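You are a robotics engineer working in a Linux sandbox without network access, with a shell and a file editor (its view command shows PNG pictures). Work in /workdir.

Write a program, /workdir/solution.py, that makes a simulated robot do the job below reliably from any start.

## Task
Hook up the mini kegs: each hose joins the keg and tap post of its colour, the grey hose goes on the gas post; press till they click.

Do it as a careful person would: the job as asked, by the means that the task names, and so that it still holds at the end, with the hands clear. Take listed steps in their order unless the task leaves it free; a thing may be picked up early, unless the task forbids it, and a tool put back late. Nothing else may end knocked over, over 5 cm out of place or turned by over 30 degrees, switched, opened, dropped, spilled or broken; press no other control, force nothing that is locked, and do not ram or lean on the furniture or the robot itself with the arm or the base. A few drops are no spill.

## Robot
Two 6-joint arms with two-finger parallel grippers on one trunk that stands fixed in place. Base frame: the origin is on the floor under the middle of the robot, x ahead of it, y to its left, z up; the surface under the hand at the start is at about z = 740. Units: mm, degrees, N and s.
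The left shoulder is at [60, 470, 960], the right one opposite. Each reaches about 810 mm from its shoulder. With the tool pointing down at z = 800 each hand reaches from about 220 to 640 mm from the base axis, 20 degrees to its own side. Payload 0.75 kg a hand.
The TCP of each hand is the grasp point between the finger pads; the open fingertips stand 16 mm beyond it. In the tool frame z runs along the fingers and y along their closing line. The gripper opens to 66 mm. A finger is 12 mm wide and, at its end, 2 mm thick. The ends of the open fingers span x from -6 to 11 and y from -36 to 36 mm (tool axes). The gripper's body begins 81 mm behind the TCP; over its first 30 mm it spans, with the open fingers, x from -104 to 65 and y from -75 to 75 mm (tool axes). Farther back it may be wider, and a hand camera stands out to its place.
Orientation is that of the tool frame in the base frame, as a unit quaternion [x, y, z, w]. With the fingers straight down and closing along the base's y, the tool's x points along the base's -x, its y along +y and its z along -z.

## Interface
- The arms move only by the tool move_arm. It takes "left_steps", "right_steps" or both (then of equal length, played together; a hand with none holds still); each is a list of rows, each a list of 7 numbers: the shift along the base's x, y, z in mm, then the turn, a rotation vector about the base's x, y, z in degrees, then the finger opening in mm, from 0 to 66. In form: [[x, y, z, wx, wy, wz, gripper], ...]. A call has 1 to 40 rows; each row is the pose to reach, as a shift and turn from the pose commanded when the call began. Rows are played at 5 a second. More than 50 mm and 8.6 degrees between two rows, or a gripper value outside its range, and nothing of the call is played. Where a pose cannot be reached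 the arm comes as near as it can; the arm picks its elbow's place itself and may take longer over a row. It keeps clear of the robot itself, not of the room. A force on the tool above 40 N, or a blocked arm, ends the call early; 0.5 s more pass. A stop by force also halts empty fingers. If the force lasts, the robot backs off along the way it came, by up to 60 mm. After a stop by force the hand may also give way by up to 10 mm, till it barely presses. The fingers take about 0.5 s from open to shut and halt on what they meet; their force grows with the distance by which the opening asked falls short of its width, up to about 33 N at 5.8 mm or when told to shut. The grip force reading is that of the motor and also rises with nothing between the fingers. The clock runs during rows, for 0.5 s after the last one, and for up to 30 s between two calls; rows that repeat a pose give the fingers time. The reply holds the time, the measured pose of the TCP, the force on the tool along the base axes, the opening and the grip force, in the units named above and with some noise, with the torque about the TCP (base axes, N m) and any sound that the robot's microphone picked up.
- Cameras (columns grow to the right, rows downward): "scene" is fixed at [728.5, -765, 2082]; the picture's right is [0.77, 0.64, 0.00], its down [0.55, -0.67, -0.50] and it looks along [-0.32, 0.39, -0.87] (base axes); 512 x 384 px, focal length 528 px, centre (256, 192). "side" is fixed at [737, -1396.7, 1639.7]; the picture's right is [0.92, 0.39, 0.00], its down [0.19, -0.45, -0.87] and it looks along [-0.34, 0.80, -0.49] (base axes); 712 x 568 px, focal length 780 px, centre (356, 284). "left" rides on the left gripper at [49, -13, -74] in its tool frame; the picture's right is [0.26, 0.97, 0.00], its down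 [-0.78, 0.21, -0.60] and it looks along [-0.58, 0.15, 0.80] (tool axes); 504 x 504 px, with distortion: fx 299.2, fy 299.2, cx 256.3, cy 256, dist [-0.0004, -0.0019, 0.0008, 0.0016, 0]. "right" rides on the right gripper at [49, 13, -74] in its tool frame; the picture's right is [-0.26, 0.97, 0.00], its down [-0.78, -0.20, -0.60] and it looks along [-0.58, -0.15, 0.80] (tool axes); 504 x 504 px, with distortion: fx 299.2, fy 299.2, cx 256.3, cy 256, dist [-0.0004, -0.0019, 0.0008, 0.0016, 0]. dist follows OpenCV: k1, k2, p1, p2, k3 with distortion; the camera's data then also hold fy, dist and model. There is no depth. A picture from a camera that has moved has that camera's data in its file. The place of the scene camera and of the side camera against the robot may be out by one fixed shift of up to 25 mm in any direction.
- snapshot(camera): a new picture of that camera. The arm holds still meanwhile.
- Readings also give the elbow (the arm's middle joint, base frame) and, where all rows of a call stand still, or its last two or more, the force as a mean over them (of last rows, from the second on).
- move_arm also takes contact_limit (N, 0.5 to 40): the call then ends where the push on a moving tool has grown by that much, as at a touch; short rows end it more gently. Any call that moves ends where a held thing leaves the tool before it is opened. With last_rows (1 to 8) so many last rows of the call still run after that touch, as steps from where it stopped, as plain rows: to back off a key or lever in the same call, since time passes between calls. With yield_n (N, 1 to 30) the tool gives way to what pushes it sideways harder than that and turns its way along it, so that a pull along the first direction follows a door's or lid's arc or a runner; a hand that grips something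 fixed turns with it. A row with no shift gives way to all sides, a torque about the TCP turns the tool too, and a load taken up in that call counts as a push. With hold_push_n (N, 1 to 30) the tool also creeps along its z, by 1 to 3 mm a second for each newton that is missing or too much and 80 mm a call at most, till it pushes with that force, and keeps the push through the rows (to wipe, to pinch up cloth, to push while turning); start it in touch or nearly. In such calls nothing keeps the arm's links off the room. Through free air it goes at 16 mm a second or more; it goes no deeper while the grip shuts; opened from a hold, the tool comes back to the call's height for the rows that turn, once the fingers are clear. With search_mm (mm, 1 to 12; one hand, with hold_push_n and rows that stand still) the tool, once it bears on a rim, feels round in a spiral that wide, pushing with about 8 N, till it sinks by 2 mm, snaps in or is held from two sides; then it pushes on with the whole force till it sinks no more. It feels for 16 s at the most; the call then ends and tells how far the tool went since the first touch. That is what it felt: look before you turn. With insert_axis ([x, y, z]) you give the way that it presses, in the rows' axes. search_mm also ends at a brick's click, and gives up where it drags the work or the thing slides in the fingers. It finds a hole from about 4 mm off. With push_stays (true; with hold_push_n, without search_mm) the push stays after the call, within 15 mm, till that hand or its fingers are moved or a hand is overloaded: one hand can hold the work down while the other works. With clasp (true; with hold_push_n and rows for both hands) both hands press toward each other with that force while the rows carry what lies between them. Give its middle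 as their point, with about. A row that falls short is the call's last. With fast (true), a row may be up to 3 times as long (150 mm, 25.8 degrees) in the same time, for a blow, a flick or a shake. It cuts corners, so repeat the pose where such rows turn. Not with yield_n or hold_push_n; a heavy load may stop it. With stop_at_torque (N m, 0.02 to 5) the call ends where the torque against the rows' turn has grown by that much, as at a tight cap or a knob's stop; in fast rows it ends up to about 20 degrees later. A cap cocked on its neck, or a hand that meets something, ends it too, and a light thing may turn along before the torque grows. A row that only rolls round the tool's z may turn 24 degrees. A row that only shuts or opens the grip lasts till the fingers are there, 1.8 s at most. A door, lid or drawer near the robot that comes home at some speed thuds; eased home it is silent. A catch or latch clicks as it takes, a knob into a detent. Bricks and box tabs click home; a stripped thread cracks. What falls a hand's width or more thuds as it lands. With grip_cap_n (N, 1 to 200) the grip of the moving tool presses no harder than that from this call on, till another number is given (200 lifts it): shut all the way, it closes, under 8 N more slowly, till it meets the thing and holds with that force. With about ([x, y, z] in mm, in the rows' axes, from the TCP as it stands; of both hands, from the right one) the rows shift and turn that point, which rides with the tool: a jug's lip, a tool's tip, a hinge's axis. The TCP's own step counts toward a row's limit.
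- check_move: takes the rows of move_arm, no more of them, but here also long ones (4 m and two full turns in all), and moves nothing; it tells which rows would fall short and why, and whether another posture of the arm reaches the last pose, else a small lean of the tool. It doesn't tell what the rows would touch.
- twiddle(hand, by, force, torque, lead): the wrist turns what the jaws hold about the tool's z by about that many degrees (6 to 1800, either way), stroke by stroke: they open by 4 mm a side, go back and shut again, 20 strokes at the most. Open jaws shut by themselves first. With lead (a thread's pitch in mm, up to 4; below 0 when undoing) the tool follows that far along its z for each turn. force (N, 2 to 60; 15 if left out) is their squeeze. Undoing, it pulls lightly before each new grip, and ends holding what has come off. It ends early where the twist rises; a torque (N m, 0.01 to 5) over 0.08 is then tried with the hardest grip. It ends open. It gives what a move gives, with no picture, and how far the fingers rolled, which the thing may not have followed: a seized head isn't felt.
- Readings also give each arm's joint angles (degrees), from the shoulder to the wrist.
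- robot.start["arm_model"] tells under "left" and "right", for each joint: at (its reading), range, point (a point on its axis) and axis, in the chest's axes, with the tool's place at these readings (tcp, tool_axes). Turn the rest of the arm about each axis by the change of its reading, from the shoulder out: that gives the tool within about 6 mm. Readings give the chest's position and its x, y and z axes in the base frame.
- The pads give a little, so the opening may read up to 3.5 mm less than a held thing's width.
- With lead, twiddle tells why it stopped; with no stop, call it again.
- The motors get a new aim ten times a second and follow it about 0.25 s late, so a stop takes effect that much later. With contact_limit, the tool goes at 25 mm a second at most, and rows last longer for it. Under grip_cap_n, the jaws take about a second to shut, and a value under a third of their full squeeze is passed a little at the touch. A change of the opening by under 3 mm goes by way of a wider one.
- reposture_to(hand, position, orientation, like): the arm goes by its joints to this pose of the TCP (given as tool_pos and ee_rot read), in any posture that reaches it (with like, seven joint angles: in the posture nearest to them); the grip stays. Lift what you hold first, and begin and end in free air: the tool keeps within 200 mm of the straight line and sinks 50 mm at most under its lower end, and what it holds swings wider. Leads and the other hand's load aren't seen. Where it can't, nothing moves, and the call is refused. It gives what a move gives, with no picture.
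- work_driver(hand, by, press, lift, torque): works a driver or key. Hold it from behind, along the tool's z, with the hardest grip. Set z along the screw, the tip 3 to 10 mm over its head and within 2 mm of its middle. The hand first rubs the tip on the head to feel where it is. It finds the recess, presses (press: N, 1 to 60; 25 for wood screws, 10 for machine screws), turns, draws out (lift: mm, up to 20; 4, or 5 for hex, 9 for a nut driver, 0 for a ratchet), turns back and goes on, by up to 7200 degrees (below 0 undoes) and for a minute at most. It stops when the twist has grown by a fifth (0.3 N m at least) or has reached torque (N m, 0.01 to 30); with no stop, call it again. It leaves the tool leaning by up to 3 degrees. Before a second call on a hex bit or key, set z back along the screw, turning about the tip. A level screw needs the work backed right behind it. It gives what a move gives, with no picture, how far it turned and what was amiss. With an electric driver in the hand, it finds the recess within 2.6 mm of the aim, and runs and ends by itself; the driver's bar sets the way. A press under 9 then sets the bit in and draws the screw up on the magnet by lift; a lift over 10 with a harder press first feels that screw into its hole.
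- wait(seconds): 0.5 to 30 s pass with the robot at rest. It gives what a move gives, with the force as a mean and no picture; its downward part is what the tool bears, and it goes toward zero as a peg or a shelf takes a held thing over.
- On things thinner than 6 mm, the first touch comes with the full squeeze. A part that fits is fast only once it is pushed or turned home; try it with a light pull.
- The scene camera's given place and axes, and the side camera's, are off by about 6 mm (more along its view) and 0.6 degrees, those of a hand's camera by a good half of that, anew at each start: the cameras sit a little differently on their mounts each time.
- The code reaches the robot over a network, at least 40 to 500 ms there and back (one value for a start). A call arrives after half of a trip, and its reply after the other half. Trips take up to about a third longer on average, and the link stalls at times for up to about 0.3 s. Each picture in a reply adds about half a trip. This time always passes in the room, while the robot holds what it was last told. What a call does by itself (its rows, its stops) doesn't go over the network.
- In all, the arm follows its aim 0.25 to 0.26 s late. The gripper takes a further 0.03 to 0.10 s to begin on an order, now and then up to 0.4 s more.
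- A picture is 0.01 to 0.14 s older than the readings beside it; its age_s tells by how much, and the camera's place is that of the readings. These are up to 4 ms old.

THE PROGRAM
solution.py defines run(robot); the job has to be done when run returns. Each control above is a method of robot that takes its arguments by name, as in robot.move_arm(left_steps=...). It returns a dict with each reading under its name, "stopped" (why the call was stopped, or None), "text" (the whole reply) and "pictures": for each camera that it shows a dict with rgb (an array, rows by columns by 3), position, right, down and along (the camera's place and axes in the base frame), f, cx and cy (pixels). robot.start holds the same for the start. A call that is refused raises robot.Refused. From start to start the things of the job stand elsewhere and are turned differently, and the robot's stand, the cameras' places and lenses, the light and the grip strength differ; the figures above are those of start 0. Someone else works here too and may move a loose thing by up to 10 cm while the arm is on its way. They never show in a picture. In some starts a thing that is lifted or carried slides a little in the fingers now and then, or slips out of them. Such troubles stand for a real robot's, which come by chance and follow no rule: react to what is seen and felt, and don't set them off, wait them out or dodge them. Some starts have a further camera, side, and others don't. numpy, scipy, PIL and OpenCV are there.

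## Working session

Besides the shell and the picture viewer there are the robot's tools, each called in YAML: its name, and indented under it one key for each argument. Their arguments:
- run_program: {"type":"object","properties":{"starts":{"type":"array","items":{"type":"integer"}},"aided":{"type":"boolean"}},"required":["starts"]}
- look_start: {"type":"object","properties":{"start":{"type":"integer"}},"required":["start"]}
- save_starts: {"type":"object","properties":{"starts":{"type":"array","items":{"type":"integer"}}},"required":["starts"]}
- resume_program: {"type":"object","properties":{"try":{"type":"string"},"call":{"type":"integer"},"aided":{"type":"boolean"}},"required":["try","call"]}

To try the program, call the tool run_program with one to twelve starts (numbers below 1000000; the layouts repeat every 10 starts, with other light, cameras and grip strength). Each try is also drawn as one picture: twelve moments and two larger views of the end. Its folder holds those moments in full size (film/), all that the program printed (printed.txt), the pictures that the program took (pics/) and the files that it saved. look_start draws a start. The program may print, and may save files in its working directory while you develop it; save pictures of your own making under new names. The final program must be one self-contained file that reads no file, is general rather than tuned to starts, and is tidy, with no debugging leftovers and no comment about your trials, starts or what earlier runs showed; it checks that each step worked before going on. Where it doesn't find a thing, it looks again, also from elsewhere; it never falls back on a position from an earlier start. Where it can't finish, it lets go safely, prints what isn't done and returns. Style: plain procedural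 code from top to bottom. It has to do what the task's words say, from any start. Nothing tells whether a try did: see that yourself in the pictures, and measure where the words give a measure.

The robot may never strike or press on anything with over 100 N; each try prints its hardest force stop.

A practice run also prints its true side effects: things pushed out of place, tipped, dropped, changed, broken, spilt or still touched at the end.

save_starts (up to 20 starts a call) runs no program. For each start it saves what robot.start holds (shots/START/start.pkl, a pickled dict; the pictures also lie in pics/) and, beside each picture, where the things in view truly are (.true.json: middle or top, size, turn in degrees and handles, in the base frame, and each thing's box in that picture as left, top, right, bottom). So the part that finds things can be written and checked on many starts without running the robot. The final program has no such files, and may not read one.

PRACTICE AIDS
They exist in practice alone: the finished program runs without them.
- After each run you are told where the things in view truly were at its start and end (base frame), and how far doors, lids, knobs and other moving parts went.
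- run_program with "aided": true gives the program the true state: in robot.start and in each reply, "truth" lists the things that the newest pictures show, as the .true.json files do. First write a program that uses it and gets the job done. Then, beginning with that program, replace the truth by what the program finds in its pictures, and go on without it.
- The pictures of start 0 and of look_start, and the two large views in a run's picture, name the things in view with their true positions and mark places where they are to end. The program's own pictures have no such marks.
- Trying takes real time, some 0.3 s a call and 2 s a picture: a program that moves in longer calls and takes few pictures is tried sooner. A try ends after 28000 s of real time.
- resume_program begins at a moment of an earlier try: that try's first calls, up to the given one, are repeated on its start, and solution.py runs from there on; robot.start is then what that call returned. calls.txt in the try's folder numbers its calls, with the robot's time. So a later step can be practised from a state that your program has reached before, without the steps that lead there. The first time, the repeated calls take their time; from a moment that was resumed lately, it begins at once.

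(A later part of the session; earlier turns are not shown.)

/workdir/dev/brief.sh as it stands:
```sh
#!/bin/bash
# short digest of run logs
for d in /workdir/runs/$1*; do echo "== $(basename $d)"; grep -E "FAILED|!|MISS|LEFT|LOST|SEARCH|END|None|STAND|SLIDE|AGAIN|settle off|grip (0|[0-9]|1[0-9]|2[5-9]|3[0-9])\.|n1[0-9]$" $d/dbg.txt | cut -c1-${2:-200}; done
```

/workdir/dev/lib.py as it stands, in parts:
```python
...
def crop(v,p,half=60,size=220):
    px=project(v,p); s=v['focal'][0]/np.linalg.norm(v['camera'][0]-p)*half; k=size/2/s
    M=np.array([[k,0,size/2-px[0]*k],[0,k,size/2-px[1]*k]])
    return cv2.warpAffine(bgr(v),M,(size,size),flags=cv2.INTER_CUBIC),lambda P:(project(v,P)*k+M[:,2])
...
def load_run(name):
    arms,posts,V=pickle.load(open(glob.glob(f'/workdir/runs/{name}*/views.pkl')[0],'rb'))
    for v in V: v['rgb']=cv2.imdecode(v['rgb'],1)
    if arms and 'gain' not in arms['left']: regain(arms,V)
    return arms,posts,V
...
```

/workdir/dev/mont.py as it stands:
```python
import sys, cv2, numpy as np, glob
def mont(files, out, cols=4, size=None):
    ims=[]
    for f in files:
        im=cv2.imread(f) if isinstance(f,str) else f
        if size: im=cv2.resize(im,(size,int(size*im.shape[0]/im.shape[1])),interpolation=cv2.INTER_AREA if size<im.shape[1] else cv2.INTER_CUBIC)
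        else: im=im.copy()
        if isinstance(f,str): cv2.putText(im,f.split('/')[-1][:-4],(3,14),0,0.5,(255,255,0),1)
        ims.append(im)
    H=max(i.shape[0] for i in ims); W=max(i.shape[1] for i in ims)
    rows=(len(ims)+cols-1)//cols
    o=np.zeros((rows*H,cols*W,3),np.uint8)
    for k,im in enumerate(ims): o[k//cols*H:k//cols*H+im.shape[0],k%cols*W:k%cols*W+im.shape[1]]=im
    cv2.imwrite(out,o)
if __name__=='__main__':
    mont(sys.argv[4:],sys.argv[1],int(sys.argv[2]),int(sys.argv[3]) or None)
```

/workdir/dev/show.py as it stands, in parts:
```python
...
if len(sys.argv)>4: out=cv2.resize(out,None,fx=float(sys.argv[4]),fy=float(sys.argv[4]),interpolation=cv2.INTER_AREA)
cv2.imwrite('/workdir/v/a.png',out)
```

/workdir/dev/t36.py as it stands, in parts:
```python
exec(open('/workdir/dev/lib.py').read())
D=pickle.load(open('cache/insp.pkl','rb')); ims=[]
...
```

```bash
cd /workdir && cat src/p6_act.py
```

```text
# ---------------------------------------------------------------- moving about

PARK = (320, 440, 1020, 0, 0)
SAFE_HEIGHT = TABLE + 245


def leg_cost(arm, first, last, solids, held, ends):
    """The cost of a move by the joints: its length, and how far it nears things, sweeps low or stretches a held hose."""
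    floor = TABLE + 110 if held else SAFE_HEIGHT - 15
    tips = FINGERS[::2] if held is None else np.concatenate([FINGERS[::2], rims(held['place'], held['axis'], COLLAR)[::6]])
    cost, stretch, before = np.abs(last - first).max() / 150, 0.0, forward(arm, first + arm['error'][:6])[0]
    for q in np.linspace(first, last, 2 + int(np.abs(last - first).max() / 5))[1:]:
        pose = forward(arm, q + arm['error'][:6])
        points = np.concatenate([arm_points(arm, q, pose)[::2], pose[0] + tips @ pose[1].T])
        room = min(clearance(points, solids), points[:, 2].min() - TABLE)
        step, before = pose[0] - before, pose[0]
        cost += (np.linalg.norm(step) + 10) / 300 * (1 + 60 * ramp(room, 28, -10) ** 2) + 5 * (room < 0)
        cost += np.linalg.norm(step[:2]) / 40 * ramp(pose[0][2], floor, floor - 90)
        for end in ends:
            stretch = max(stretch, np.linalg.norm(pose[0] + 35 * pose[1] @ held['barb'] - end))
    return cost + 4 * ramp(stretch, 500, 700)


def lifted(arm, pose, height):
    """Joints for a pose raised to a height, and drawn in as far as the arm needs for that."""
    inward = unit((arm['shoulder'] - pose[0]) * [1, 1, 0])
    for back in range(0, 200, 30):
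        q = joints_for(arm, (pose[0] + max(height - pose[0][2], 0) * UP + back * inward, pose[1]))
        if q is not None:
            return q
    return None


def travel(work, arm, goal, held=None):
    """Take a hand to a true pose by the clearest of a few ways; tells whether it got there."""
    if np.linalg.norm(arm['command'][0] - arm['read'][0]) > 30:
        arm['command'] = arm['read']
    here, last = tool_pose(arm), joints_for(arm, goal)
    if last is None:
        return False
    solids, ends, ahead = obstacles(work), other_ends(work, held) if held else [], row_axes(work['posts'])[:, 0]

    def cost(first, last):
        return leg_cost(arm, first, last, solids, held, ends)

    def stops(pose):
        low = pose[0][2] + 45 if held else SAFE_HEIGHT
        front = (pose[0] - ahead * np.clip(pose[0][0] - 330, 0, 80), pose[1])
        ways = [(pose, low), (pose, SAFE_HEIGHT + 65), (front, pose[0][2] if held else low), (front, SAFE_HEIGHT + 65)]
        return [q for way in ways if (q := lifted(arm, *way)) is not None]

    outs = [(0.0, [])] + [(0.3 + cost(arm['joints'], q), [q]) for q in stops(here)]
    ins = [(0.0, [])] + [(0.3 + cost(q, last), [q]) for q in stops(goal)]
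    best = (np.inf, [])
    for known, out, into in sorted([(a + b, out, into) for a, out in outs for b, into in ins], key=lambda way: way[0]):
        if known < best[0]:
            best = min(best, (known + cost((out or [arm['joints']])[0], (into or [last])[0]), out + into), key=lambda way: way[0])
    reply = play(work['robot'], work['arms'], {arm['hand']: by_joints(arm, best[1] + [last], 25.0 if held else 36.0)})
    if reply['stopped'] and not (held and not holds(arm)):
        shift(work, arm, 30 * unit(here[0] - tool_pose(arm)[0] + 10 * UP) + 30 * UP, 10.0)
    return not reply['stopped'] and np.linalg.norm(tool_pose(arm)[0] - goal[0]) < 35


def make_room(work, arm=None):
    """Park every hand but the one that is to work."""
    for other in work['arms'].values():
        if other is not arm and np.linalg.norm(tool_pose(other)[0] - mirrored(other, *PARK)[0]) > 60:
            travel(work, other, mirrored(other, *PARK))


def settle(work, arm, goal, within, tries):
    """Steer till the tool is within a level and a vertical distance of a pose; returns how far it is off."""
    for _ in range(tries):
        reply = steer(work['robot'], work['arms'], arm, goal)
        miss = goal[0] - tool_pose(arm)[0]
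        if reply is None or reply['stopped']:
            return np.inf
        if np.linalg.norm(miss[:2]) < within[0] and abs(miss[2]) < within[1]:
            break
    return np.linalg.norm(miss)


def shift(work, arm, change, step=20.0):
    goal = (arm['command'][0] + change, arm['command'][1])
    return play(work['robot'], work['arms'], {arm['hand']: straight(arm['command'], goal, step)})


def set_grip(work, arm, opening):
    arm['grip'] = opening
    play(work['robot'], work['arms'], {arm['hand']: [arm['command']] * 3})


def let_go(work, arm):
    """Open the fingers and draw them clear."""
    set_grip(work, arm, OPENING)
    back = (arm['command'][0] + draw_back(tool_pose(arm)), arm['command'][1])
    play(work['robot'], work['arms'], {arm['hand']: straight(arm['command'], back, 20.0) + straight(back, retreat(back, 70), 20.0)})


def holds(arm):
    return arm['grip'] == 0 and arm['opening'] > 17


# ---------------------------------------------------------------- keeping track of the plugs

def loose_counts(work):
    counts = {colour: sum(key[1] == colour and key not in work['seated'] for key in work['posts']) for colour in COLOURS}
    return {colour: count for colour, count in counts.items() if count}


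def take_stock(work, views, y_range=(-640, 640)):
    """Bring the list of loose plugs up to date; those that the views cannot show stay as they were."""
    counts, known = loose_counts(work), work['plugs']
    solids = np.concatenate([work['fixed'], *map(plug_solids, work['seated'].values())])
    found = [next((other for other in known if other['colour'] == plug['colour'] and gap(plug, other) < 6), {}) | plug | dict(fresh=False)
             for plug in find_plugs(views, counts, solids, y_range)]
    kept = [plug for plug in known if all(gap(plug, other) > 25 for other in found if len(other['views']) > 1)
            and (len(seeing(views, middle(plug))) < 2 or not y_range[0] + 30 < plug['place'][1] < y_range[1] - 30)]
    work['plugs'] = []
    for colour, count in counts.items():
        new, old = ([plug for plug in plugs if plug['colour'] == colour] for plugs in (found, kept))
        old.sort(key=lambda plug: -min([gap(plug, other) for other in new], default=0))
        sure = [plug for plug in new if len(plug['views']) > 1 and plug['merit'] > 0.25]
        unsure = [plug for plug in new if all(gap(plug, other) > 45 for other in sure + old)]
        work['plugs'] += (sure + old + unsure)[:count]


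def trace_hoses(work, views, plugs):
    """Note how the hoses run at some plugs that the views show well."""
    maps = [hose_maps(view, [*plugs, *work['plugs'], *work['seated'].values()]) for view in views]
    for plug in plugs:
        hose = follow_hose(views, maps, plug, work['fixed'], 240)
        plug.update(hose=hose, lead=bearings(plug, hose)[:11][-1], cloud=hose_cloud(views, maps, middle(plug), work['fixed']), fresh=True)


def view_from(work, arm, camera, spot):
    """A picture of a spot from a given place, if possible with its width along the row; None if the hand cannot get there."""
    ways = []
    for azimuth in range(0, 360, 30):
        axes = leaning(azimuth, 10)
        axes = turn(np.degrees(np.cross(unit(axes @ arm['mount'][1] @ [0, -0.42, 1]), unit(spot - camera)))) @ axes
        pose = (camera - axes @ arm['mount'][0], axes)
        cost = pose_cost(arm, pose, obstacles(work))
        if cost < 3:
            cost += np.abs(joints_for(arm, pose) - arm['joints']).max() / 120 + 4 * (1 + axes[2, 2]) + 2 * abs(axes[0, 1])
            ways.append((cost, pose))
    if ways and travel(work, arm, min(ways, key=lambda way: way[0])[1]):
        return look(work['robot'], arm)
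    return None


def views_around(work, spot):
    """Pictures of a spot from three sides, by the nearer hand."""
    arm = min(work['arms'].values(), key=lambda arm: np.linalg.norm(arm['shoulder'] - spot))
    make_room(work, arm)
    arm['grip'] = 66.0
    front, row = max(spot[0] - 140, 235), max(place[0] for place in work['posts'].values())
    back, side = min(front + 190, max(row, spot[0] + 50) - 25), np.sign(tool_pose(arm)[0][1] - spot[1] + 1e-6)
    height, views = max(SAFE_HEIGHT + 65, spot[2] + 160), []
    for x, y in ((back, 120 * side), (front, 0), (back, -120 * side)):
        for share in (1.0, 0.7, 0.4):
            view = view_from(work, arm, np.array([spot[0] + share * (x - spot[0]), spot[1] + share * y, height]), spot)
            if view:
                views.append(view)
                break
    return views


def inspect(work, plug):
    """Take a close look at the place of a plug, and at the hoses around it."""
    spot = middle(plug)
    views = views_around(work, spot)
    work['plugs'] = [other for other in work['plugs'] if other is not plug]
    if views:
        take_stock(work, views, (spot[1] - 170, spot[1] + 170))
        found = [other for other in work['plugs'] if set(map(id, other['views'])) & set(map(id, views))]
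        trace_hoses(work, views, [other for other in found if gap(other, plug) < 70])


def search(work):
    """Look over the whole table again."""
    make_room(work)
    for arm in work['arms'].values():
        arm['grip'] = 66.0
    take_stock(work, survey(work['robot'], work['arms']))


# ---------------------------------------------------------------- taking a plug and pressing it home

def take(work, job):
    """Close the fingers on a plug; returns how it sits in the hand, or None if the hand has come away empty."""
    arm, plug, grasp = job['arm'], job['plug'], job['grasp']
    make_room(work, arm)
    for other in work['plugs']:
        other['fresh'] = False
    arm['grip'] = OPENING
    if not travel(work, arm, retreat(job['pose'], 62)):
        return None
    view = look(work['robot'], arm)
    place, axis, quality = fit_plug([view], plug['colour'], plug['place'], plug['axis'], (9, 9, 1.5, 3, 3), 6.0)
    if quality < 0.45:
        return None
    barb = find_barb([view], plug['colour'], place, axis)[0]
    if angle_between(barb, plug['barb']) > 14:
        barb = unit(plug['barb'] - (plug['barb'] @ axis) * axis)
    pose, held = grasp_pose(dict(plug, place=place, axis=axis, barb=barb), grasp)
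    there = settle(work, arm, retreat(pose, 32), (2, 5), 3) < 8 and settle(work, arm, pose, (1.5, 1.2), 4) < 4
    if there and arm['opening'] < OPENING + 1.2:
        reached = tool_pose(arm)
        set_grip(work, arm, 0.0)
        if abs(arm['opening'] - held['width']) < 2.5:
            return job['held'] | held | dict(place=held['place'] + reached[1].T @ (pose[0] - reached[0]) * [1, 0, 1])
    let_go(work, arm)
    return None


def leave(work, arm, held, plug):
    """Let go of a plug that is not on its post, and note where to look for it."""
    left = in_room(held, tool_pose(arm))
    if holds(arm):
        let_go(work, arm)
    else:
        left.update(place=left['place'] * [1, 1, 0] + TABLE * UP, axis=UP)
    work['plugs'].append(dict(colour=plug['colour'], place=left['place'], axis=left['axis'], barb=left['barb'], views=[], fresh=False))


def put_down(work, arm, held, plug, key):
    """Bring a held plug down onto an open part of the table; returns how it then sits in the hand."""
    spots = free_spots(work, plug, key)
    for attempt in range(4):
        spot = spots[attempt][1]
        pose = best_stand(work, arm, held, plug, key, spots[attempt:])[1] or (spot + 45 * UP, leaning(heading(spot - arm['shoulder']), 0))
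        there = travel(work, arm, (pose[0] + 50 * UP, pose[1]), held)
        if not holds(arm):
            return held
        before, held = held, fit_in_hand(look(work['robot'], arm), held) or held
        if there and angle_between(before['axis'], held['axis']) < 7:
            break
    place, axes = (pose[0] + 50 * UP, pose[1]) if there else tool_pose(arm)
    points = place + np.vstack([FINGERS, HAND, *(rims(held['place'], held['axis'], part) for part in (COLLAR, BODY))]) @ axes.T
    drop = points[:, 2].min() - TABLE
    drop = next((down for down in np.arange(0, drop, 5) if clearance(points - down * UP, work['fixed']) < 2), drop)
    settle(work, arm, (place - (drop - 12) * UP, axes), (3, 4), 2)
    settle(work, arm, (place - drop * UP, axes), (3, 1.5), 2)
    return held


def slide(work, arm, change):
    """Move a held plug just over the table."""
    place, axes = tool_pose(arm)
    for goal in (place + 3 * UP, place + change / 2 + 3 * UP, place + change + 3 * UP, place + change):
        if not holds(arm) or settle(work, arm, (goal, axes), (5, 2), 2) == np.inf:
            break


def sag_of(arm):
    """How far the joints' commands lead them through the arm's own weight."""
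    return inverse(arm, arm['command']) - inverse(arm, arm['read']) - arm['slack']


def bear_down(work, arm, post, sag):
    """Press harder and harder on a plug, following where its post leads it; tells whether it clicked."""
    def push(force):
        bend = deflection(arm, post + 10 * UP, -force * UP)
        goal = forward(arm, inverse(arm, arm['read']) + sag + bend + np.clip(3 * bend, -SLACK, SLACK))
        return play(work['robot'], work['arms'], {arm['hand']: straight(arm['command'], goal, 9.0)})

    for force in (7, 12, 17, 22, 26, 30):
        if arm['clicked'] or not holds(arm) or push(force)['stopped'] or np.linalg.norm(arm['force']) > 32:
            break
    push(0)
    return arm['clicked']


def press(work, arm, pose, post):
    """Put a plug that hovers at its post on, and press it home; returns how far it stays too high, or None if it clicked."""
    def height():
        return tool_pose(arm)[0][2] - pose[0][2]

    arm['clicked'] = False
    steer(work['robot'], work['arms'], arm, (pose[0] + 22 * UP, pose[1]), 5.0)
    sag = sag_of(arm)
    steer(work['robot'], work['arms'], arm, (pose[0] + 8 * UP, pose[1]), 5.0)
    if height() > 15:
        steer(work['robot'], work['arms'], arm, (tool_pose(arm)[0] - 6 * UP, tool_pose(arm)[1]), 5.0)
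    if height() < 15:
        steer(work['robot'], work['arms'], arm, (tool_pose(arm)[0] - (height() - 1) * UP, tool_pose(arm)[1]), 5.0)
        if not bear_down(work, arm, post, sag) and holds(arm) and -3 < height() < 9:
            set_grip(work, arm, arm['opening'] + 5)
            set_grip(work, arm, 0.0)
            bear_down(work, arm, post, sag)
    return None if arm['clicked'] else height()


def connect(work, arm, held, key):
    """Carry a held plug to its post and press it home; returns the hold, and whether the plug is on."""
    post, nudges, stalls = work['posts'][key], [0.0, 3.5, -3.5], 0
    for _ in range(6):
        cost, azimuth = best_seat(work, arm, held, key, {})
        if cost == np.inf or not holds(arm) or not nudges or stalls > 1:
            break
        pose = upright_pose(held, post, azimuth)
        hover = (pose[0] + 58 * UP - 10 * unit(pose[1][:, 0] * [1, 1, 0]), pose[1])
        if not travel(work, arm, retreat(pose, 60) if joints_for(arm, hover) is None else hover, held) or not holds(arm):
            continue
        view = look(work['robot'], arm)
        seen = fit_in_hand(view, held)
        if seen is None and held['width'] > 2 * BODY[2]:
            break
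        held = seen or held
        carried = in_room(held, view['tool'])
        covers = [rims(carried['place'], carried['axis'], part, 1.5) for part in (COLLAR, BODY)]
        seen, quality = fit_post([view], key[1], post, (5, 5, 2), 5.0, covers)
        target = (seen if quality > 0.5 else post) + nudges[0] * unit(np.cross(pose[1][:, 1], UP))
        pose = upright_pose(held, target, heading(carried['barb']))
        if angle_between(carried['axis'], UP) > 15 or pose_cost(arm, pose, without_post(obstacles(work), post)) == np.inf:
            continue
        if settle(work, arm, (pose[0] + 30 * UP, pose[1]), (1.0, 4), 5) > 6 or not holds(arm):
            continue
        height = press(work, arm, pose, target)
        if height is None:
            return held, True
        nudges, stalls = (nudges[1:], stalls) if height > 12 else (nudges, stalls + 1)
        settle(work, arm, (pose[0] + 40 * UP, pose[1]), (5, 12), 2)
    return held, False


def finish(work, job, held):
    """Lift a plug that the fingers hold, and take it to its post or, failing that, to a better place."""
    arm, plug, key, done = job['arm'], job['plug'], job['key'], False
    shift(work, arm, 65 * UP)
    if holds(arm):
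        held = fit_in_hand(look(work['robot'], arm), held) or held
    if holds(arm) and job['kind'] == 'seat':
        held, done = connect(work, arm, held, key)
        work['refused'] += [key] * (holds(arm) and not done)
    if done:
        work['seated'][key] = dict(in_room(held, tool_pose(arm)), place=work['posts'][key], axis=UP)
        let_go(work, arm)
        return
    if holds(arm):
        held = put_down(work, arm, held, plug, key)
        work['stood'].append(key)
    leave(work, arm, held, plug)


def do_job(work, job):
    held = take(work, job)
    if held is None:
        work['failed'].append(job['pose'])
        return
    work['plugs'] = [other for other in work['plugs'] if other is not job['plug']]
    if job['kind'] == 'slide':
        slide(work, job['arm'], job['change'])
        work['slid'].append(job['key'])
        leave(work, job['arm'], held, job['plug'])
    else:
        finish(work, job, held)


def press_again(work, key, plug):
    """Press on a plug that stands on its post but may not be home; if it stays high, it is put on anew."""
    post = work['posts'][key]
    for pick in ways_to_take(work, plug, 8)[:9:4]:
        job, arm = dict(pick, kind='seat', key=key), pick['arm']
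        held = take(work, job)
        if held is not None:
            arm['clicked'] = False
            if not bear_down(work, arm, post, sag_of(arm)) and plug['place'][2] - post[2] > 3.5:
                return finish(work, job, held)
            let_go(work, arm)
            work['seated'][key] = plug
            return


def check_posts(work):
    """Look at every post: a plug that has come off counts as loose again, and one that stands high is pressed again."""
    views = []
    for key, post in sorted(work['posts'].items(), key=lambda item: item[1][1]):
        if len(seeing(views, post + 22 * UP, 310)) < 3:
            views = views_around(work, post + 22 * UP)
        if len(seeing(views, post + 22 * UP)) < 2:
            continue
        plug, clicked = plug_on(seeing(views, post + 22 * UP), key[1], post), work['seated'].pop(key, None)
        if plug and clicked and plug['place'][2] - post[2] < 1.5:
            work['seated'][key] = plug
        elif plug:
            trace_hoses(work, views, [plug])
            press_again(work, key, plug)


# ---------------------------------------------------------------- the job

def get_ready(robot):
    """Calibrate the arms and find the posts and plugs; None if that fails even after a second look."""
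    arms, views = {hand: make_arm(robot.start, hand) for hand in HANDS}, []
    for _ in range(2):
        views += survey(robot, arms)
        posts = find_posts(views) if calibrate(arms, views) else {}
        if len(posts) == 7:
            work = dict(robot=robot, arms=arms, posts=posts, fixed=fixed_solids(posts), plugs=[], seated={},
                        failed=[], stood=[], slid=[], refused=[])
            take_stock(work, views)
            return work
    return None


def connect_all(work):
    """Do one job after the other till no known plug is left that a hand can do anything with."""
    given_up, jobs = len(work['posts']), 0
    for _ in range(80):
        missing = sum(loose_counts(work).values()) - len(work['plugs'])
        unseen = [plug for plug in work['plugs'] if 'hose' not in plug]
        if missing > given_up:
            search(work)
            given_up = len(work['posts'])
        elif unseen:
            inspect(work, unseen[0])
        elif jobs > 22 or (job := plan_slide(work) or choose_job(work)) is None:
            return
        elif not job['plug']['fresh']:
            inspect(work, job['plug'])
        else:
            do_job(work, job)
            given_up, jobs = missing, jobs + 1


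def run(robot):
    work = get_ready(robot)
    if work is None:
        print('Nothing is hooked up: the posts were not found.')
        return
    for attempt in range(3):
        if attempt:
            search(work)
        connect_all(work)
        check_posts(work)
        if not loose_counts(work):
            break
    make_room(work)
    missing = [' '.join(key[::-1]) for key in work['posts'] if key not in work['seated']]
    print('Not hooked up: ' + ', '.join(missing) if missing else 'All plugs have clicked home.')
```

```bash
cd /workdir && cat > dev/t40.py <<'EOF'
# python dev/t40.py RUN x,y,z half n1,n2,... [cols] [size]
exec(open('/workdir/dev/lib.py').read())
arms,posts,V=load_run(sys.argv[1])
p=np.array([float(x) for x in sys.argv[2].split(',')]); half=float(sys.argv[3])
ns=[int(x) for x in sys.argv[4].split(',')]
cols=int(sys.argv[5]) if len(sys.argv)>5 else 3
size=int(sys.argv[6]) if len(sys.argv)>6 else 400
ims=[]
for n in ns:
    im,f=crop(V[n],p,half,size); cv2.putText(im,str(n),(5,20),0,.7,(255,255,0),2); ims.append(im)
while len(ims)%cols: ims.append(ims[0]*0)
cv2.imwrite('/workdir/v/a.png',np.vstack([np.hstack(ims[i:i+cols]) for i in range(0,len(ims),cols)]))
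EOF
python dev/t40.py 024 335,-335,760 85 32,33,34,42,43,44,49,50,51 3 420
```

```text
(no output)
```

View /workdir/v/a.png

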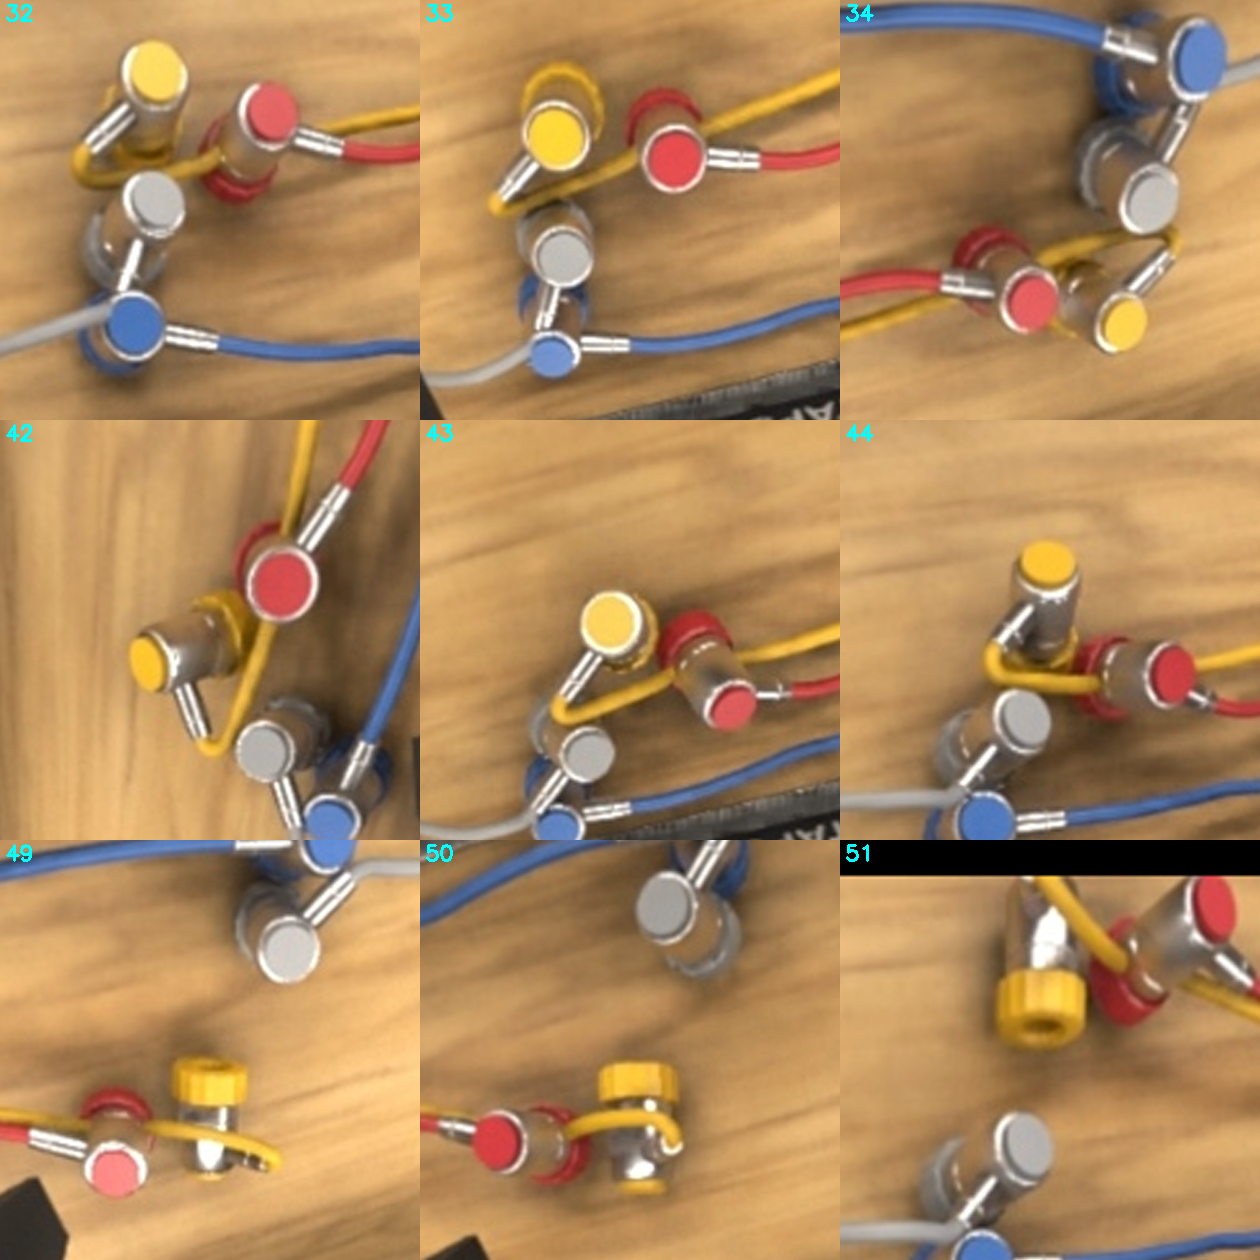

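run_program:
  starts: [131,132,133,134,135,136]
  aided: true

```text
start 131: the program ran to its end; ended at 1120 s after 581 calls; force stops 1, the hardest at 40 N; side effects: none; picture: runs/025_start131/film.png
truly, at the start (base frame, mm): yellow hose middle [257.0, -33.0, 752.0]; yellow hose plug middle [304.0, 233.0, 762.0], turned -93.0 degrees; yellow hose plug middle [305.0, -327.0, 762.0], turned -129.0 degrees; red hose middle [385.0, 161.0, 750.0]; red hose plug middle [430.0, 357.0, 762.0], turned 163.0 degrees; red hose plug middle [362.0, -146.0, 762.0], turned -177.0 degrees; blue hose middle [394.0, 91.0, 755.0]; blue hose plug middle [354.0, 342.0, 762.0], turned 149.0 degrees; blue hose plug middle [445.0, -201.0, 762.0], turned -114.0 degrees; grey gas hose middle [477.0, -469.0, 800.0]; grey hose plug middle [332.0, -435.0, 762.0], turned 59.0 degrees
truly, at the end (base frame, mm): yellow hose middle [441.0, -55.0, 839.0]; yellow hose plug middle [530.0, 141.0, 941.0], turned -107.0 degrees; yellow hose plug middle [530.0, -261.0, 845.0], turned -76.0 degrees; red hose middle [429.0, -6.0, 819.0]; red hose plug middle [531.0, 12.0, 941.0], turned -125.0 degrees; red hose plug middle [530.0, -120.0, 845.0], turned -95.0 degrees; blue hose middle [464.0, 68.0, 847.0]; blue hose plug middle [534.0, 266.0, 941.0], turned -15.0 degrees; blue hose plug middle [530.0, -190.0, 845.0], turned -95.0 degrees; grey gas hose middle [511.0, -405.0, 812.0]; grey hose plug middle [545.0, -297.0, 834.0], turned -50.0 degrees
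Not hooked up: grey tap

start 132: the program ran to its end; ended at 1580 s after 777 calls; force stops 3, the hardest at 42 N; side effects: none; picture: runs/025_start132/film.png
truly, at the start (base frame, mm): yellow hose middle [310.0, -6.0, 756.0]; yellow hose plug middle [304.0, 281.0, 762.0], turned -74.0 degrees; yellow hose plug middle [314.0, -280.0, 762.0], turned 85.0 degrees; red hose middle [325.0, 227.0, 749.0]; red hose plug middle [321.0, 504.0, 762.0], turned 5.0 degrees; red hose plug middle [362.0, 161.0, 762.0], turned 19.0 degrees; blue hose middle [382.0, 20.0, 752.0]; blue hose plug middle [420.0, 282.0, 762.0], turned -83.0 degrees; blue hose plug middle [465.0, -248.0, 762.0], turned -111.0 degrees; grey gas hose middle [507.0, -373.0, 800.0]; grey hose plug middle [409.0, -282.0, 762.0], turned 84.0 degrees
truly, at the end (base frame, mm): yellow hose middle [457.0, -50.0, 896.0]; yellow hose plug middle [531.0, 187.0, 941.0], turned -66.0 degrees; yellow hose plug middle [533.0, -206.0, 845.0], turned -154.0 degrees; red hose middle [500.0, 12.0, 850.0]; red hose plug middle [530.0, 63.0, 941.0], turned -121.0 degrees; red hose plug middle [559.0, -13.0, 810.0], turned -130.0 degrees; blue hose middle [503.0, 84.0, 903.0]; blue hose plug middle [530.0, 320.0, 941.0], turned -96.0 degrees; blue hose plug middle [531.0, -141.0, 845.0], turned -84.0 degrees; grey gas hose middle [487.0, -381.0, 834.0]; grey hose plug middle [532.0, -284.0, 845.0], turned -29.0 degrees
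Not hooked up: red tap

start 133: the program ran to its end; ended at 1085 s after 559 calls; force stops 1, the hardest at 40 N; side effects: none; picture: runs/025_start133/film.png
truly, at the start (base frame, mm): yellow hose middle [311.0, -130.0, 754.0]; yellow hose plug middle [306.0, 178.0, 763.0], turned -32.0 degrees; yellow hose plug middle [312.0, -382.0, 762.0], turned 38.0 degrees; red hose middle [356.0, 92.0, 754.0]; red hose plug middle [305.0, 346.0, 762.0], turned -95.0 degrees; red hose plug middle [462.0, -202.0, 763.0], turned -153.0 degrees; blue hose middle [422.0, 4.0, 757.0]; blue hose plug middle [358.0, 289.0, 763.0], turned 79.0 degrees; blue hose plug middle [450.0, -257.0, 762.0], turned 5.0 degrees; grey gas hose middle [463.0, -397.0, 816.0]; grey hose plug middle [452.0, -301.0, 762.0], turned -123.0 degrees
truly, at the end (base frame, mm): yellow hose middle [448.0, -104.0, 833.0]; yellow hose plug middle [530.0, 90.0, 941.0], turned -96.0 degrees; yellow hose plug middle [534.0, -305.0, 845.0], turned -166.0 degrees; red hose middle [507.0, -44.0, 848.0]; red hose plug middle [533.0, -45.0, 941.0], turned -26.0 degrees; red hose plug middle [536.0, -165.0, 845.0], turned 180.0 degrees; blue hose middle [498.0, -47.0, 864.0]; blue hose plug middle [535.0, 215.0, 941.0], turned 3.0 degrees; blue hose plug middle [540.0, -240.0, 845.0], turned 85.0 degrees; grey gas hose middle [487.0, -449.0, 828.0]; grey hose plug middle [530.0, -379.0, 845.0], turned -103.0 degrees
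All plugs have clicked home.

start 134: the program ran to its end; ended at 1014 s after 447 calls; force stops 0; side effects: none; picture: runs/025_start134/film.png
truly, at the start (base frame, mm): yellow hose middle [371.0, -222.0, 752.0]; yellow hose plug middle [455.0, -46.0, 762.0], turned 162.0 degrees; yellow hose plug middle [276.0, -471.0, 762.0], turned 81.0 degrees; red hose middle [350.0, -154.0, 751.0]; red hose plug middle [367.0, 143.0, 762.0], turned 7.0 degrees; red hose plug middle [362.0, -413.0, 762.0], turned -113.0 degrees; blue hose middle [391.0, -193.0, 749.0]; blue hose plug middle [422.0, 79.0, 762.0], turned -40.0 degrees; blue hose plug middle [423.0, -475.0, 763.0], turned -151.0 degrees; grey gas hose middle [477.0, -480.0, 819.0]; grey hose plug middle [457.0, -389.0, 762.0], turned -150.0 degrees
truly, at the end (base frame, mm): yellow hose middle [441.0, -188.0, 839.0]; yellow hose plug middle [531.0, -8.0, 941.0], turned -117.0 degrees; yellow hose plug middle [531.0, -407.0, 845.0], turned -121.0 degrees; red hose middle [465.0, -205.0, 828.0]; red hose plug middle [532.0, -143.0, 941.0], turned -42.0 degrees; red hose plug middle [533.0, -266.0, 845.0], turned -149.0 degrees; blue hose middle [453.0, -117.0, 859.0]; blue hose plug middle [530.0, 119.0, 941.0], turned -82.0 degrees; blue hose plug middle [530.0, -340.0, 845.0], turned -92.0 degrees; grey gas hose middle [502.0, -506.0, 845.0]; grey hose plug middle [531.0, -478.0, 845.0], turned -121.0 degrees
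All plugs have clicked home.

start 135: the program ran to its end; ended at 982 s after 428 calls; force stops 1, the hardest at 42 N; side effects: none; picture: runs/025_start135/film.png
truly, at the start (base frame, mm): yellow hose middle [280.0, -115.0, 749.0]; yellow hose plug middle [311.0, 178.0, 762.0], turned 25.0 degrees; yellow hose plug middle [304.0, -378.0, 762.0], turned -109.0 degrees; red hose middle [395.0, -34.0, 751.0]; red hose plug middle [372.0, 247.0, 762.0], turned 90.0 degrees; red hose plug middle [408.0, -287.0, 762.0], turned -42.0 degrees; blue hose middle [455.0, 59.0, 753.0]; blue hose plug middle [358.0, 290.0, 762.0], turned 101.0 degrees; blue hose plug middle [450.0, -248.0, 762.0], turned 178.0 degrees; grey gas hose middle [519.0, -472.0, 801.0]; grey hose plug middle [425.0, -395.0, 762.0], turned 100.0 degrees
truly, at the end (base frame, mm): yellow hose middle [447.0, -138.0, 841.0]; yellow hose plug middle [535.0, 85.0, 941.0], turned -1.0 degrees; yellow hose plug middle [530.0, -311.0, 845.0], turned -76.0 degrees; red hose middle [446.0, -86.0, 826.0]; red hose plug middle [536.0, -45.0, 941.0], turned 15.0 degrees; red hose plug middle [533.0, -174.0, 845.0], turned -37.0 degrees; blue hose middle [448.0, -28.0, 846.0]; blue hose plug middle [532.0, 216.0, 942.0], turned -42.0 degrees; blue hose plug middle [530.0, -240.0, 845.0], turned -89.0 degrees; grey gas hose middle [484.0, -477.0, 835.0]; grey hose plug middle [533.0, -384.0, 845.0], turned -30.0 degrees
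All plugs have clicked home.

start 136: the program ran to its end; ended at 1245 s after 597 calls; force stops 2, the hardest at 40 N; side effects: none; picture: runs/025_start136/film.png
truly, at the start (base frame, mm): yellow hose middle [293.0, 33.0, 754.0]; yellow hose plug middle [305.0, 286.0, 762.0], turned -137.0 degrees; yellow hose plug middle [354.0, -250.0, 762.0], turned -97.0 degrees; red hose middle [398.0, 120.0, 750.0]; red hose plug middle [413.0, 376.0, 762.0], turned 120.0 degrees; red hose plug middle [418.0, -134.0, 762.0], turned -40.0 degrees; blue hose middle [415.0, 36.0, 761.0]; blue hose plug middle [425.0, 285.0, 762.0], turned -149.0 degrees; blue hose plug middle [426.0, -273.0, 763.0], turned 165.0 degrees; grey gas hose middle [407.0, -320.0, 846.0]; grey hose plug middle [297.0, -253.0, 763.0], turned -96.0 degrees
truly, at the end (base frame, mm): yellow hose middle [471.0, 0.0, 858.0]; yellow hose plug middle [533.0, 186.0, 941.0], turned -16.0 degrees; yellow hose plug middle [530.0, -212.0, 845.0], turned -70.0 degrees; red hose middle [470.0, 49.0, 826.0]; red hose plug middle [536.0, 56.0, 941.0], turned 16.0 degrees; red hose plug middle [531.0, -74.0, 845.0], turned -48.0 degrees; blue hose middle [516.0, 88.0, 889.0]; blue hose plug middle [531.0, 321.0, 941.0], turned -103.0 degrees; blue hose plug middle [537.0, -135.0, 845.0], turned 164.0 degrees; grey gas hose middle [567.0, -301.0, 872.0]; grey hose plug middle [532.0, -277.0, 846.0], turned -133.0 degrees
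All plugs have clicked home.
```

```bash
cd /workdir && dev/brief.sh 025 170 | grep -v " on .* None"
```

```text
== 025_start131
 285   PRESS MISS b-165 [-0.3  1.2 11. ]6 [0.1 1.  5.1]10 [-2.6  0.5 -1.5]14 [-2.9  0.5 -4.6]23 [-3.4  0.3 -4.8]0 n10
 288     ! ['right'] row 4 (right hand):  40 N  None [ 520.7 -189.1  866.6] 22.7
 288   settle off [ 8.4  1.1 33.6] (5, 12)
 366   PRESS MISS b179 [ 1.1  0.6 12.9]3 [ 1.8 -0.3  5.1]6 [-0.9 -0.4  1.1]14 [-2.7 -0.2 -3.9]23 [-3.1 -0.5 -5.1]-5 n10
 383   PRESS ok b180 [-7.   0.4 -9. ]20 [ -7.1   0.1 -10.4]26 n10
 468   PRESS ok b-165 [-1.6 -0.2 -6.1]26 [-1.3 -0.2 -8.1]27 n10
 536   PRESS MISS b165 [ 0.2  0.3 14.6]4 [-1.1  0.4  7.4]5 [-3.1  1.4  3.3]18 [-3.8  2.   0.8]26 [-4.8  2.5 -0.9]-3 [-4.7  2.2 -0.2]0 [-4.6  2.2 -0.8]14 [-4.6  2.1 -1.2]1
 564   PRESS ok b165 [-6.3  4.   1.1]21 [-10.6   6.4  -8.9]18 n17
 612   settle off [ -0.1  -0.4 -10.7] (1.0, 4)
 628   PRESS ok b149 [-3.8  3.4  1.8]21 [-6.5  5.8 -3.9]26 n10
 682   PRESS MISS b-165 [ 0.5  0.5 10.8]6 [0.6 0.2 3.9]9 [-1.3 -0.6  1.2]15 [-3.3 -0.9 -4. ]22 [-3.7 -1.1 -4. ]-2 n10
 693   PRESS MISS b-165 [ 5.3  2.2 17.5]11 [ 3.1 -3.2  0.9]19 n5
 696   LOST gre[ 528 -326  762] t0 b-165 m0.00
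 758 SEARCHED
 894 SEARCHED
1027 SEARCHED
1120 END real 1227s pics 190 seated 6
== 025_start132
 213 JOB 2.1s STAND tap grey right (26, 0, 0, 0) 4.0 gre[ 400 -281  762] t0 b-7 m0.41 
 232   settle off [-2.2  0.9 -1.1] (1.5, 1.2)
 235   LOST gre[ 396 -284  762] t0 b-7 m0.00
 254 JOB 2.0s STAND tap grey right (26, 0, 0, 0) 3.9 gre[ 395 -285  762] t0 b-4 m0.38 
 276   LEFT gre[ 402 -360  763] t0 b11 m0.00
 350   PRESS ok b-165 [-0.6 -0.5 -0.1]23 [-0.4 -0.9 -2.3]28 n10
 475   PRESS MISS b150 [ 0.7 -0.6 12.2]4 [ 1.2 -0.5  4.8]5 [0.  0.8 3.2]15 [-0.9  1.4  2. ]21 [-2.9  2.3 -1.7]-10 [-2.4  1.7 -0.9]0 [-2.4  1.8 -1.2]13 [-2.6  2.6 -2. ]16 
 491     ! ['left'] row 2 (left hand):  40 N  snap [523.9  62.6 949.4] 22.6
 492   PRESS ok b150 [-0.7 -0.1 -2.2]26 [-0.7 -0.2 -2.7]-0 n10
 509 JOB 3.1s STAND tap red left (27, 15, 180, 0) 3.7 red[354 179 761] t1 b-131 m0.55 
 542   LEFT red[397 172 762] t0 b-138 m0.00
 579   PRESS MISS b165 [ 2.9 -0.8 17.9]3 n3
 587   PRESS MISS b164 [ 2.2 -0.6 17.6]3 n3
 617   PRESS MISS b164 [ 0.2  0.3 15.2]3 [ 2.3 -0.9  9.4]8 [1.1 0.3 5.4]6 [-0.2  1.8  4.8]12 [0.6 3.3 5.5]-3 [-0.5  2.3  6. ]5 [-1.3  3.4  5.6]9 [-2.   4.4  5.6]-1 n16
 650   PRESS MISS b164 [ 0.6 -0.6 11.5]5 [ 0.4 -0.9  7.1]6 [-0.3 -0.3  5.2]16 [-0.8  0.5  4.6]22 [-0.5  1.7  6.7]2 [-0.8  1.2  6.8]8 [-1.3  1.6  6.2]15 [-1.8  2.1  5.5]22
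 656     ! ['left'] row 8 (left hand):  40 N  None [465.3 -79.8 970.7] 22.7
 658   travel FAILED [358.2 182.8 826.3] [485.1 -77.9 978. ]
 671   LEFT red[359 191 762] t1 b-106 m0.00
 847   grip 28.4
 871   LEFT red[389 102 755] t91 b127 m0.00
 901   grip 26.3
 902   hand #112 open25.9 None
 911   hand #113 open25.9 None
 928   LEFT red[366  -3 760] t93 b-79 m0.00
 955   take FAILED
 966 JOB 0.4s STAND tap red right (7, -90, 195, 0) 20.0 red[335 -31 769] t125 b-28 m0.27 
 983   grip 29.9
 984   hand #122 open29.9 None
1000   LEFT red[ 372 -166  757] t106 b75 m0.00
1025   grip 29.2
1054   grip 11.8
1055   PRESS MISS b107 [ 4.2 -1.5 15.1]10 [6.7 1.5 8.9]16 [6.5 1.3 8. ]15 [5.9 1.5 3.6]25 [7.  1.3 2. ]35 [ 8.7 -1.6  3.6]1 [9.5 1.6 4.6]-0 n14
1056     ! ['right'] row 4 (right hand):  42 N  None [527.5 -69.8 834.3] 11.8
1056   settle off [-9.4 -1.7 35.3] (5, 12)
1056   LOST red[537 -69 762] t0 b109 m0.00
1115 SEARCHED
1154   LOST gre[ 394 -363  762] t0 b11 m0.00
1334 SEARCHED
1479 SEARCHED
1580 END real 1918s pics 245 seated 6
== 025_start133
 186 JOB 2.2s STAND tap grey right (27, 15, 165, 0) 4.5 gre[ 451 -309  762] t2 b147 m0.24 
 225   LEFT gre[ 399 -445  763] t0 b2 m0.00
 358   PRESS MISS b30 [ 0.6  0.5 10.1]5 [0.6 0.4 4. ]8 [0.4 0.1 2.4]17 [-0.2 -0.4 -0.1]24 [-0.6 -0.5  0.2]-4 [0.1 0.1 0.4]1 [0.1 0.1 0.1]13 [ 0.  -0.3 -0.4]20 [-0.5 -1.  
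 362     ! ['right'] row 4 (right hand):  40 N  None [ 526.  -251.8  869.1] 22.9
 362   settle off [ 4.7  4.8 31.6] (5, 12)
 417   grip 27.5
 420   take FAILED
 488   PRESS MISS b-91 [ 0.5 -1.4 13.2]3 [ 1.1 -1.   5.4]6 [ 0.5 -0.2  3.3]16 [-0.7  2.  -1.8]25 [-1.1  1.7 -2.2]-2 [-1.2  2.1 -1.9]8 [-1.6  3.  -2.2]16 [-1.8  3.6 -2.7]2
 492   settle off [ -1.1   3.6 -22.1] (5, 12)
 506     ! ['left'] row 2 (left hand): the held thing left the tool None [519.8 -17.2 931.3] 0.0
 508   PRESS MISS b-105 [ 0.  -0.  14.1]0 [-1.2  3.   6.4]7 [ -9.7  15.  -24.4]-2 n7
 510   LOST red[535 -47 762] t0 b-105 m0.00
 577 SEARCHED
 662   PRESS ok b165 [-5.2  2.1  0.7]18 [-17.1   5.4 -11.8]29 n10
 728 JOB 1.0s STAND tap red right (7, -90, 180, 0) 12.3 red[ 481 -218  765] t45 b98 m0.45 
 743   grip 29.5
 759   LEFT red[ 389 -203  754] t91 b-65 m0.00
 787   grip 28.8
 863   PRESS MISS b165 [ 1.   0.3 10. ]5 [1.  0.1 3.6]10 [-0.4 -0.1  1.6]16 [-2.4  0.7 -4.2]21 [-2.6  0.8 -4. ]-2 n10
 890   PRESS MISS b165 [0.6 0.1 9.6]3 [ 0.8 -0.2  3. ]6 [ 0.6 -0.1  1.6]17 [-0.5  0.1 -2.3]20 [-0.7  0.3 -2.5]-1 [-0.7  0.8 -2.3]1 [-0.8  0.6 -2.8]12 [-1.   0.7 -3.5]22 [
 894   settle off [ 8.3 -2.6 22.4] (5, 12)
 894   LOST gre[ 519 -384  762] t0 b165 m0.00
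 903   travel FAILED [ 505.5 -289.4  973.1] [ 524.4 -295.8 1031.1]
 958 SEARCHED
1010  AGAIN ('tap', 'grey') True [True, True]
1056  AGAIN ('keg', 'red') True [True, True]
1085 END real 1262s pics 161 seated 7
== 025_start134
 205 JOB 2.6s STAND tap grey right (27, 15, 180, 0) 5.4 gre[ 461 -394  762] t1 b121 m0.28 
 250   LEFT gre[ 406 -561  763] t0 b-39 m0.00
 350   grip 29.1
 373   PRESS ok b150 [ 1.  -0.1  1.7]20 [ 0.9 -1.4 -6.6]19 n11
 714   PRESS MISS b180 [ 0.1  0.7 13.2]3 [-0.7  0.7  5.1]10 [-1.1  0.9  3.8]15 [-1.6  1.3  3.4]24 [-2.3  1.3  2.8]-4 [-2.   1.4  3.4]-0 [-1.9  1.6  3.4]12 [-2.1  1.7  3. 
 717   settle off [ -1.2   0.3 -22.8] (5, 12)
 730   PRESS ok b180 [ 0.7 -1.2  6.4]25 [-3.4  0.3 -3.5]26 n10
 749 JOB 0.6s STAND keg red left (7, -90, 180, 0) 12.2 red[408 148 755] t94 b-77 m0.44 
 759   grip 28.3
 774   LEFT red[333  50 755] t90 b53 m0.00
 804   grip 28.9
 856   grip 28.2
1014 END real 1161s pics 148 seated 7
== 025_start135
 209 JOB 1.8s STAND tap grey right (26, 0, 0, 0) 3.9 gre[ 416 -396  760] t1 b8 m0.27 
 241   LEFT gre[ 398 -460  762] t0 b151 m0.00
 338   PRESS ok b-164 [-3.6 -2.2 -0.1]14 [-3.7 -2.1 -0.3]17 n17
 550   PRESS MISS b-134 [ 1.1 -0.9 13.6]3 [ 1.  -0.7  7.4]5 [ 1.3 -0.7  6.1]14 [ 0.5 -1.6  5.4]22 [ 0.3 -2.1  3.7]-8 [-0.4 -2.6  4.4]-1 [-0.3 -2.5  4.4]8 [ 0.2 -2.9  4.1]
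 554   settle off [  0.7  -5.8 -19.4] (5, 12)
 567   PRESS MISS b-135 [ 1.3  0.2 17.2]10 n3
 578   PRESS MISS b-135 [ 1.5  1.2 16.8]7 n3
 615   PRESS ok b-135 [4.8 3.2 6. ]21 [ 2.9 -0.1 -2.1]23 n18
 732     ! ['left'] row 7 (left hand): the held thing left the tool None [356.9 145.7 873.6] 0.1
 732   travel FAILED [ 542.8   86.7 1013.8] [356.9 145.7 873.6]
 732   LOST yel[352 142 762] t0 b-96 m0.00
 772   grip 29.1
 946     ! ['left'] row 6 (left hand):  42 N  None [527.  -19.2 940.4] 0.1
 952  AGAIN ('keg', 'red') True [False, True]
 981 END real 1070s pics 107 seated 7
== 025_start136
 177 JOB 1.4s SLIDE tap blue right (26, 0, 0, 0) 0.4 blu[ 430 -271  762] t0 b77 m0.51 [-68.3 -49.4   0. ]
 208   LEFT blu[ 360 -322  763] t1 b77 m0.00
 306   PRESS MISS b-180 [ 1.1  0.1 10.4]4 [ 0.5 -0.4  4.7]8 [-0.5 -0.3  2.3]17 [-1.  -0.4  0.1]23 [-1.2  0.4 -0.7]0 [-1.2  0.4 -0.5]0 [-1.1  0.1 -0.4]13 [-1.  -0.1 -0.4]2
 310   settle off [ 6.  -0.1 26.1] (5, 12)
 311   travel FAILED [ 547.4 -132.1  917.6] [ 561.5 -135.8  957.6]
 331   PRESS ok b-180 [-8.2 -0.5 -1.1]19 [-23.1  -1.7 -25.5]11 n10
 398   PRESS MISS b135 [ 0.2  0.2 10.8]4 [ 0.6 -0.4  4.3]7 [-0.5  0.4  1. ]18 [-0.9  1.3 -5.9]20 [-1.2  1.2 -6.6]0 n10
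 400     ! ['left'] None pop [530.8 327.4 983.4] 22.9
 422   PRESS MISS b135 [-0.2 -0.5 13.1]3 [ 0.2 -0.5  5.2]7 [-1.   0.6  3.8]16 [-3.2  2.8 -3.8]18 [-3.6  2.8 -5.1]-6 n10
 442   LEFT blu[364 184 763] t0 b-178 m0.00
 601     ! ['right'] row 11 (right hand):  40 N  None [509.2 -75.5 898.2] 23.0
 603   travel FAILED [532.  -67.9 919.2] [494.  -95.5 912.5]
 605   hand #78 open23.0 None
 607     ! ['right'] row 2 (right hand):  40 N  None [522.8 -71.4 904.6] 23.0
 607   settle off [ 14.6   9.6 -14.8] (1.0, 4)
 609   hand #79 open22.8 None
 619   PRESS MISS b-150 [-1.5  3.8 21.2]11 n3
 622   settle off [ 1.5  0.9 13.6] (5, 12)
 635   PRESS MISS b-150 [-1.8  4.5 17.4]6 n3
 660   PRESS MISS b-152 [ 1.3  0.8 14.7]5 [2.5 1.3 4.7]10 [1.5 0.6 3.2]16 [ 0.2 -0.7 -0.9]23 [-1.3 -1.  -4.5]-1 n10
 664   LOST red[538 -65 762] t0 b-152 m0.00
 734 SEARCHED
 771   grip 29.1
 994   grip 29.3
1025   PRESS MISS b-84 [ 3.  -1.6 10.6]4 [ 3.8 -1.6  5.9]12 [ 1.6 -1.3 -3.3]9 [ -3.2  -0.1 -15.4]18 [ -3.4   0.4 -16.3]-0 n10
1030   hand #135 open26.7 None
1034   hand #136 open26.7 None
1042   LEFT gre[ 349 -275  762] t0 b-158 m0.00
1168  AGAIN ('tap', 'blue') True [True, False]
1202  AGAIN ('tap', 'red') True [True, True]
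1245 END real 1477s pics 159 seated 7
```

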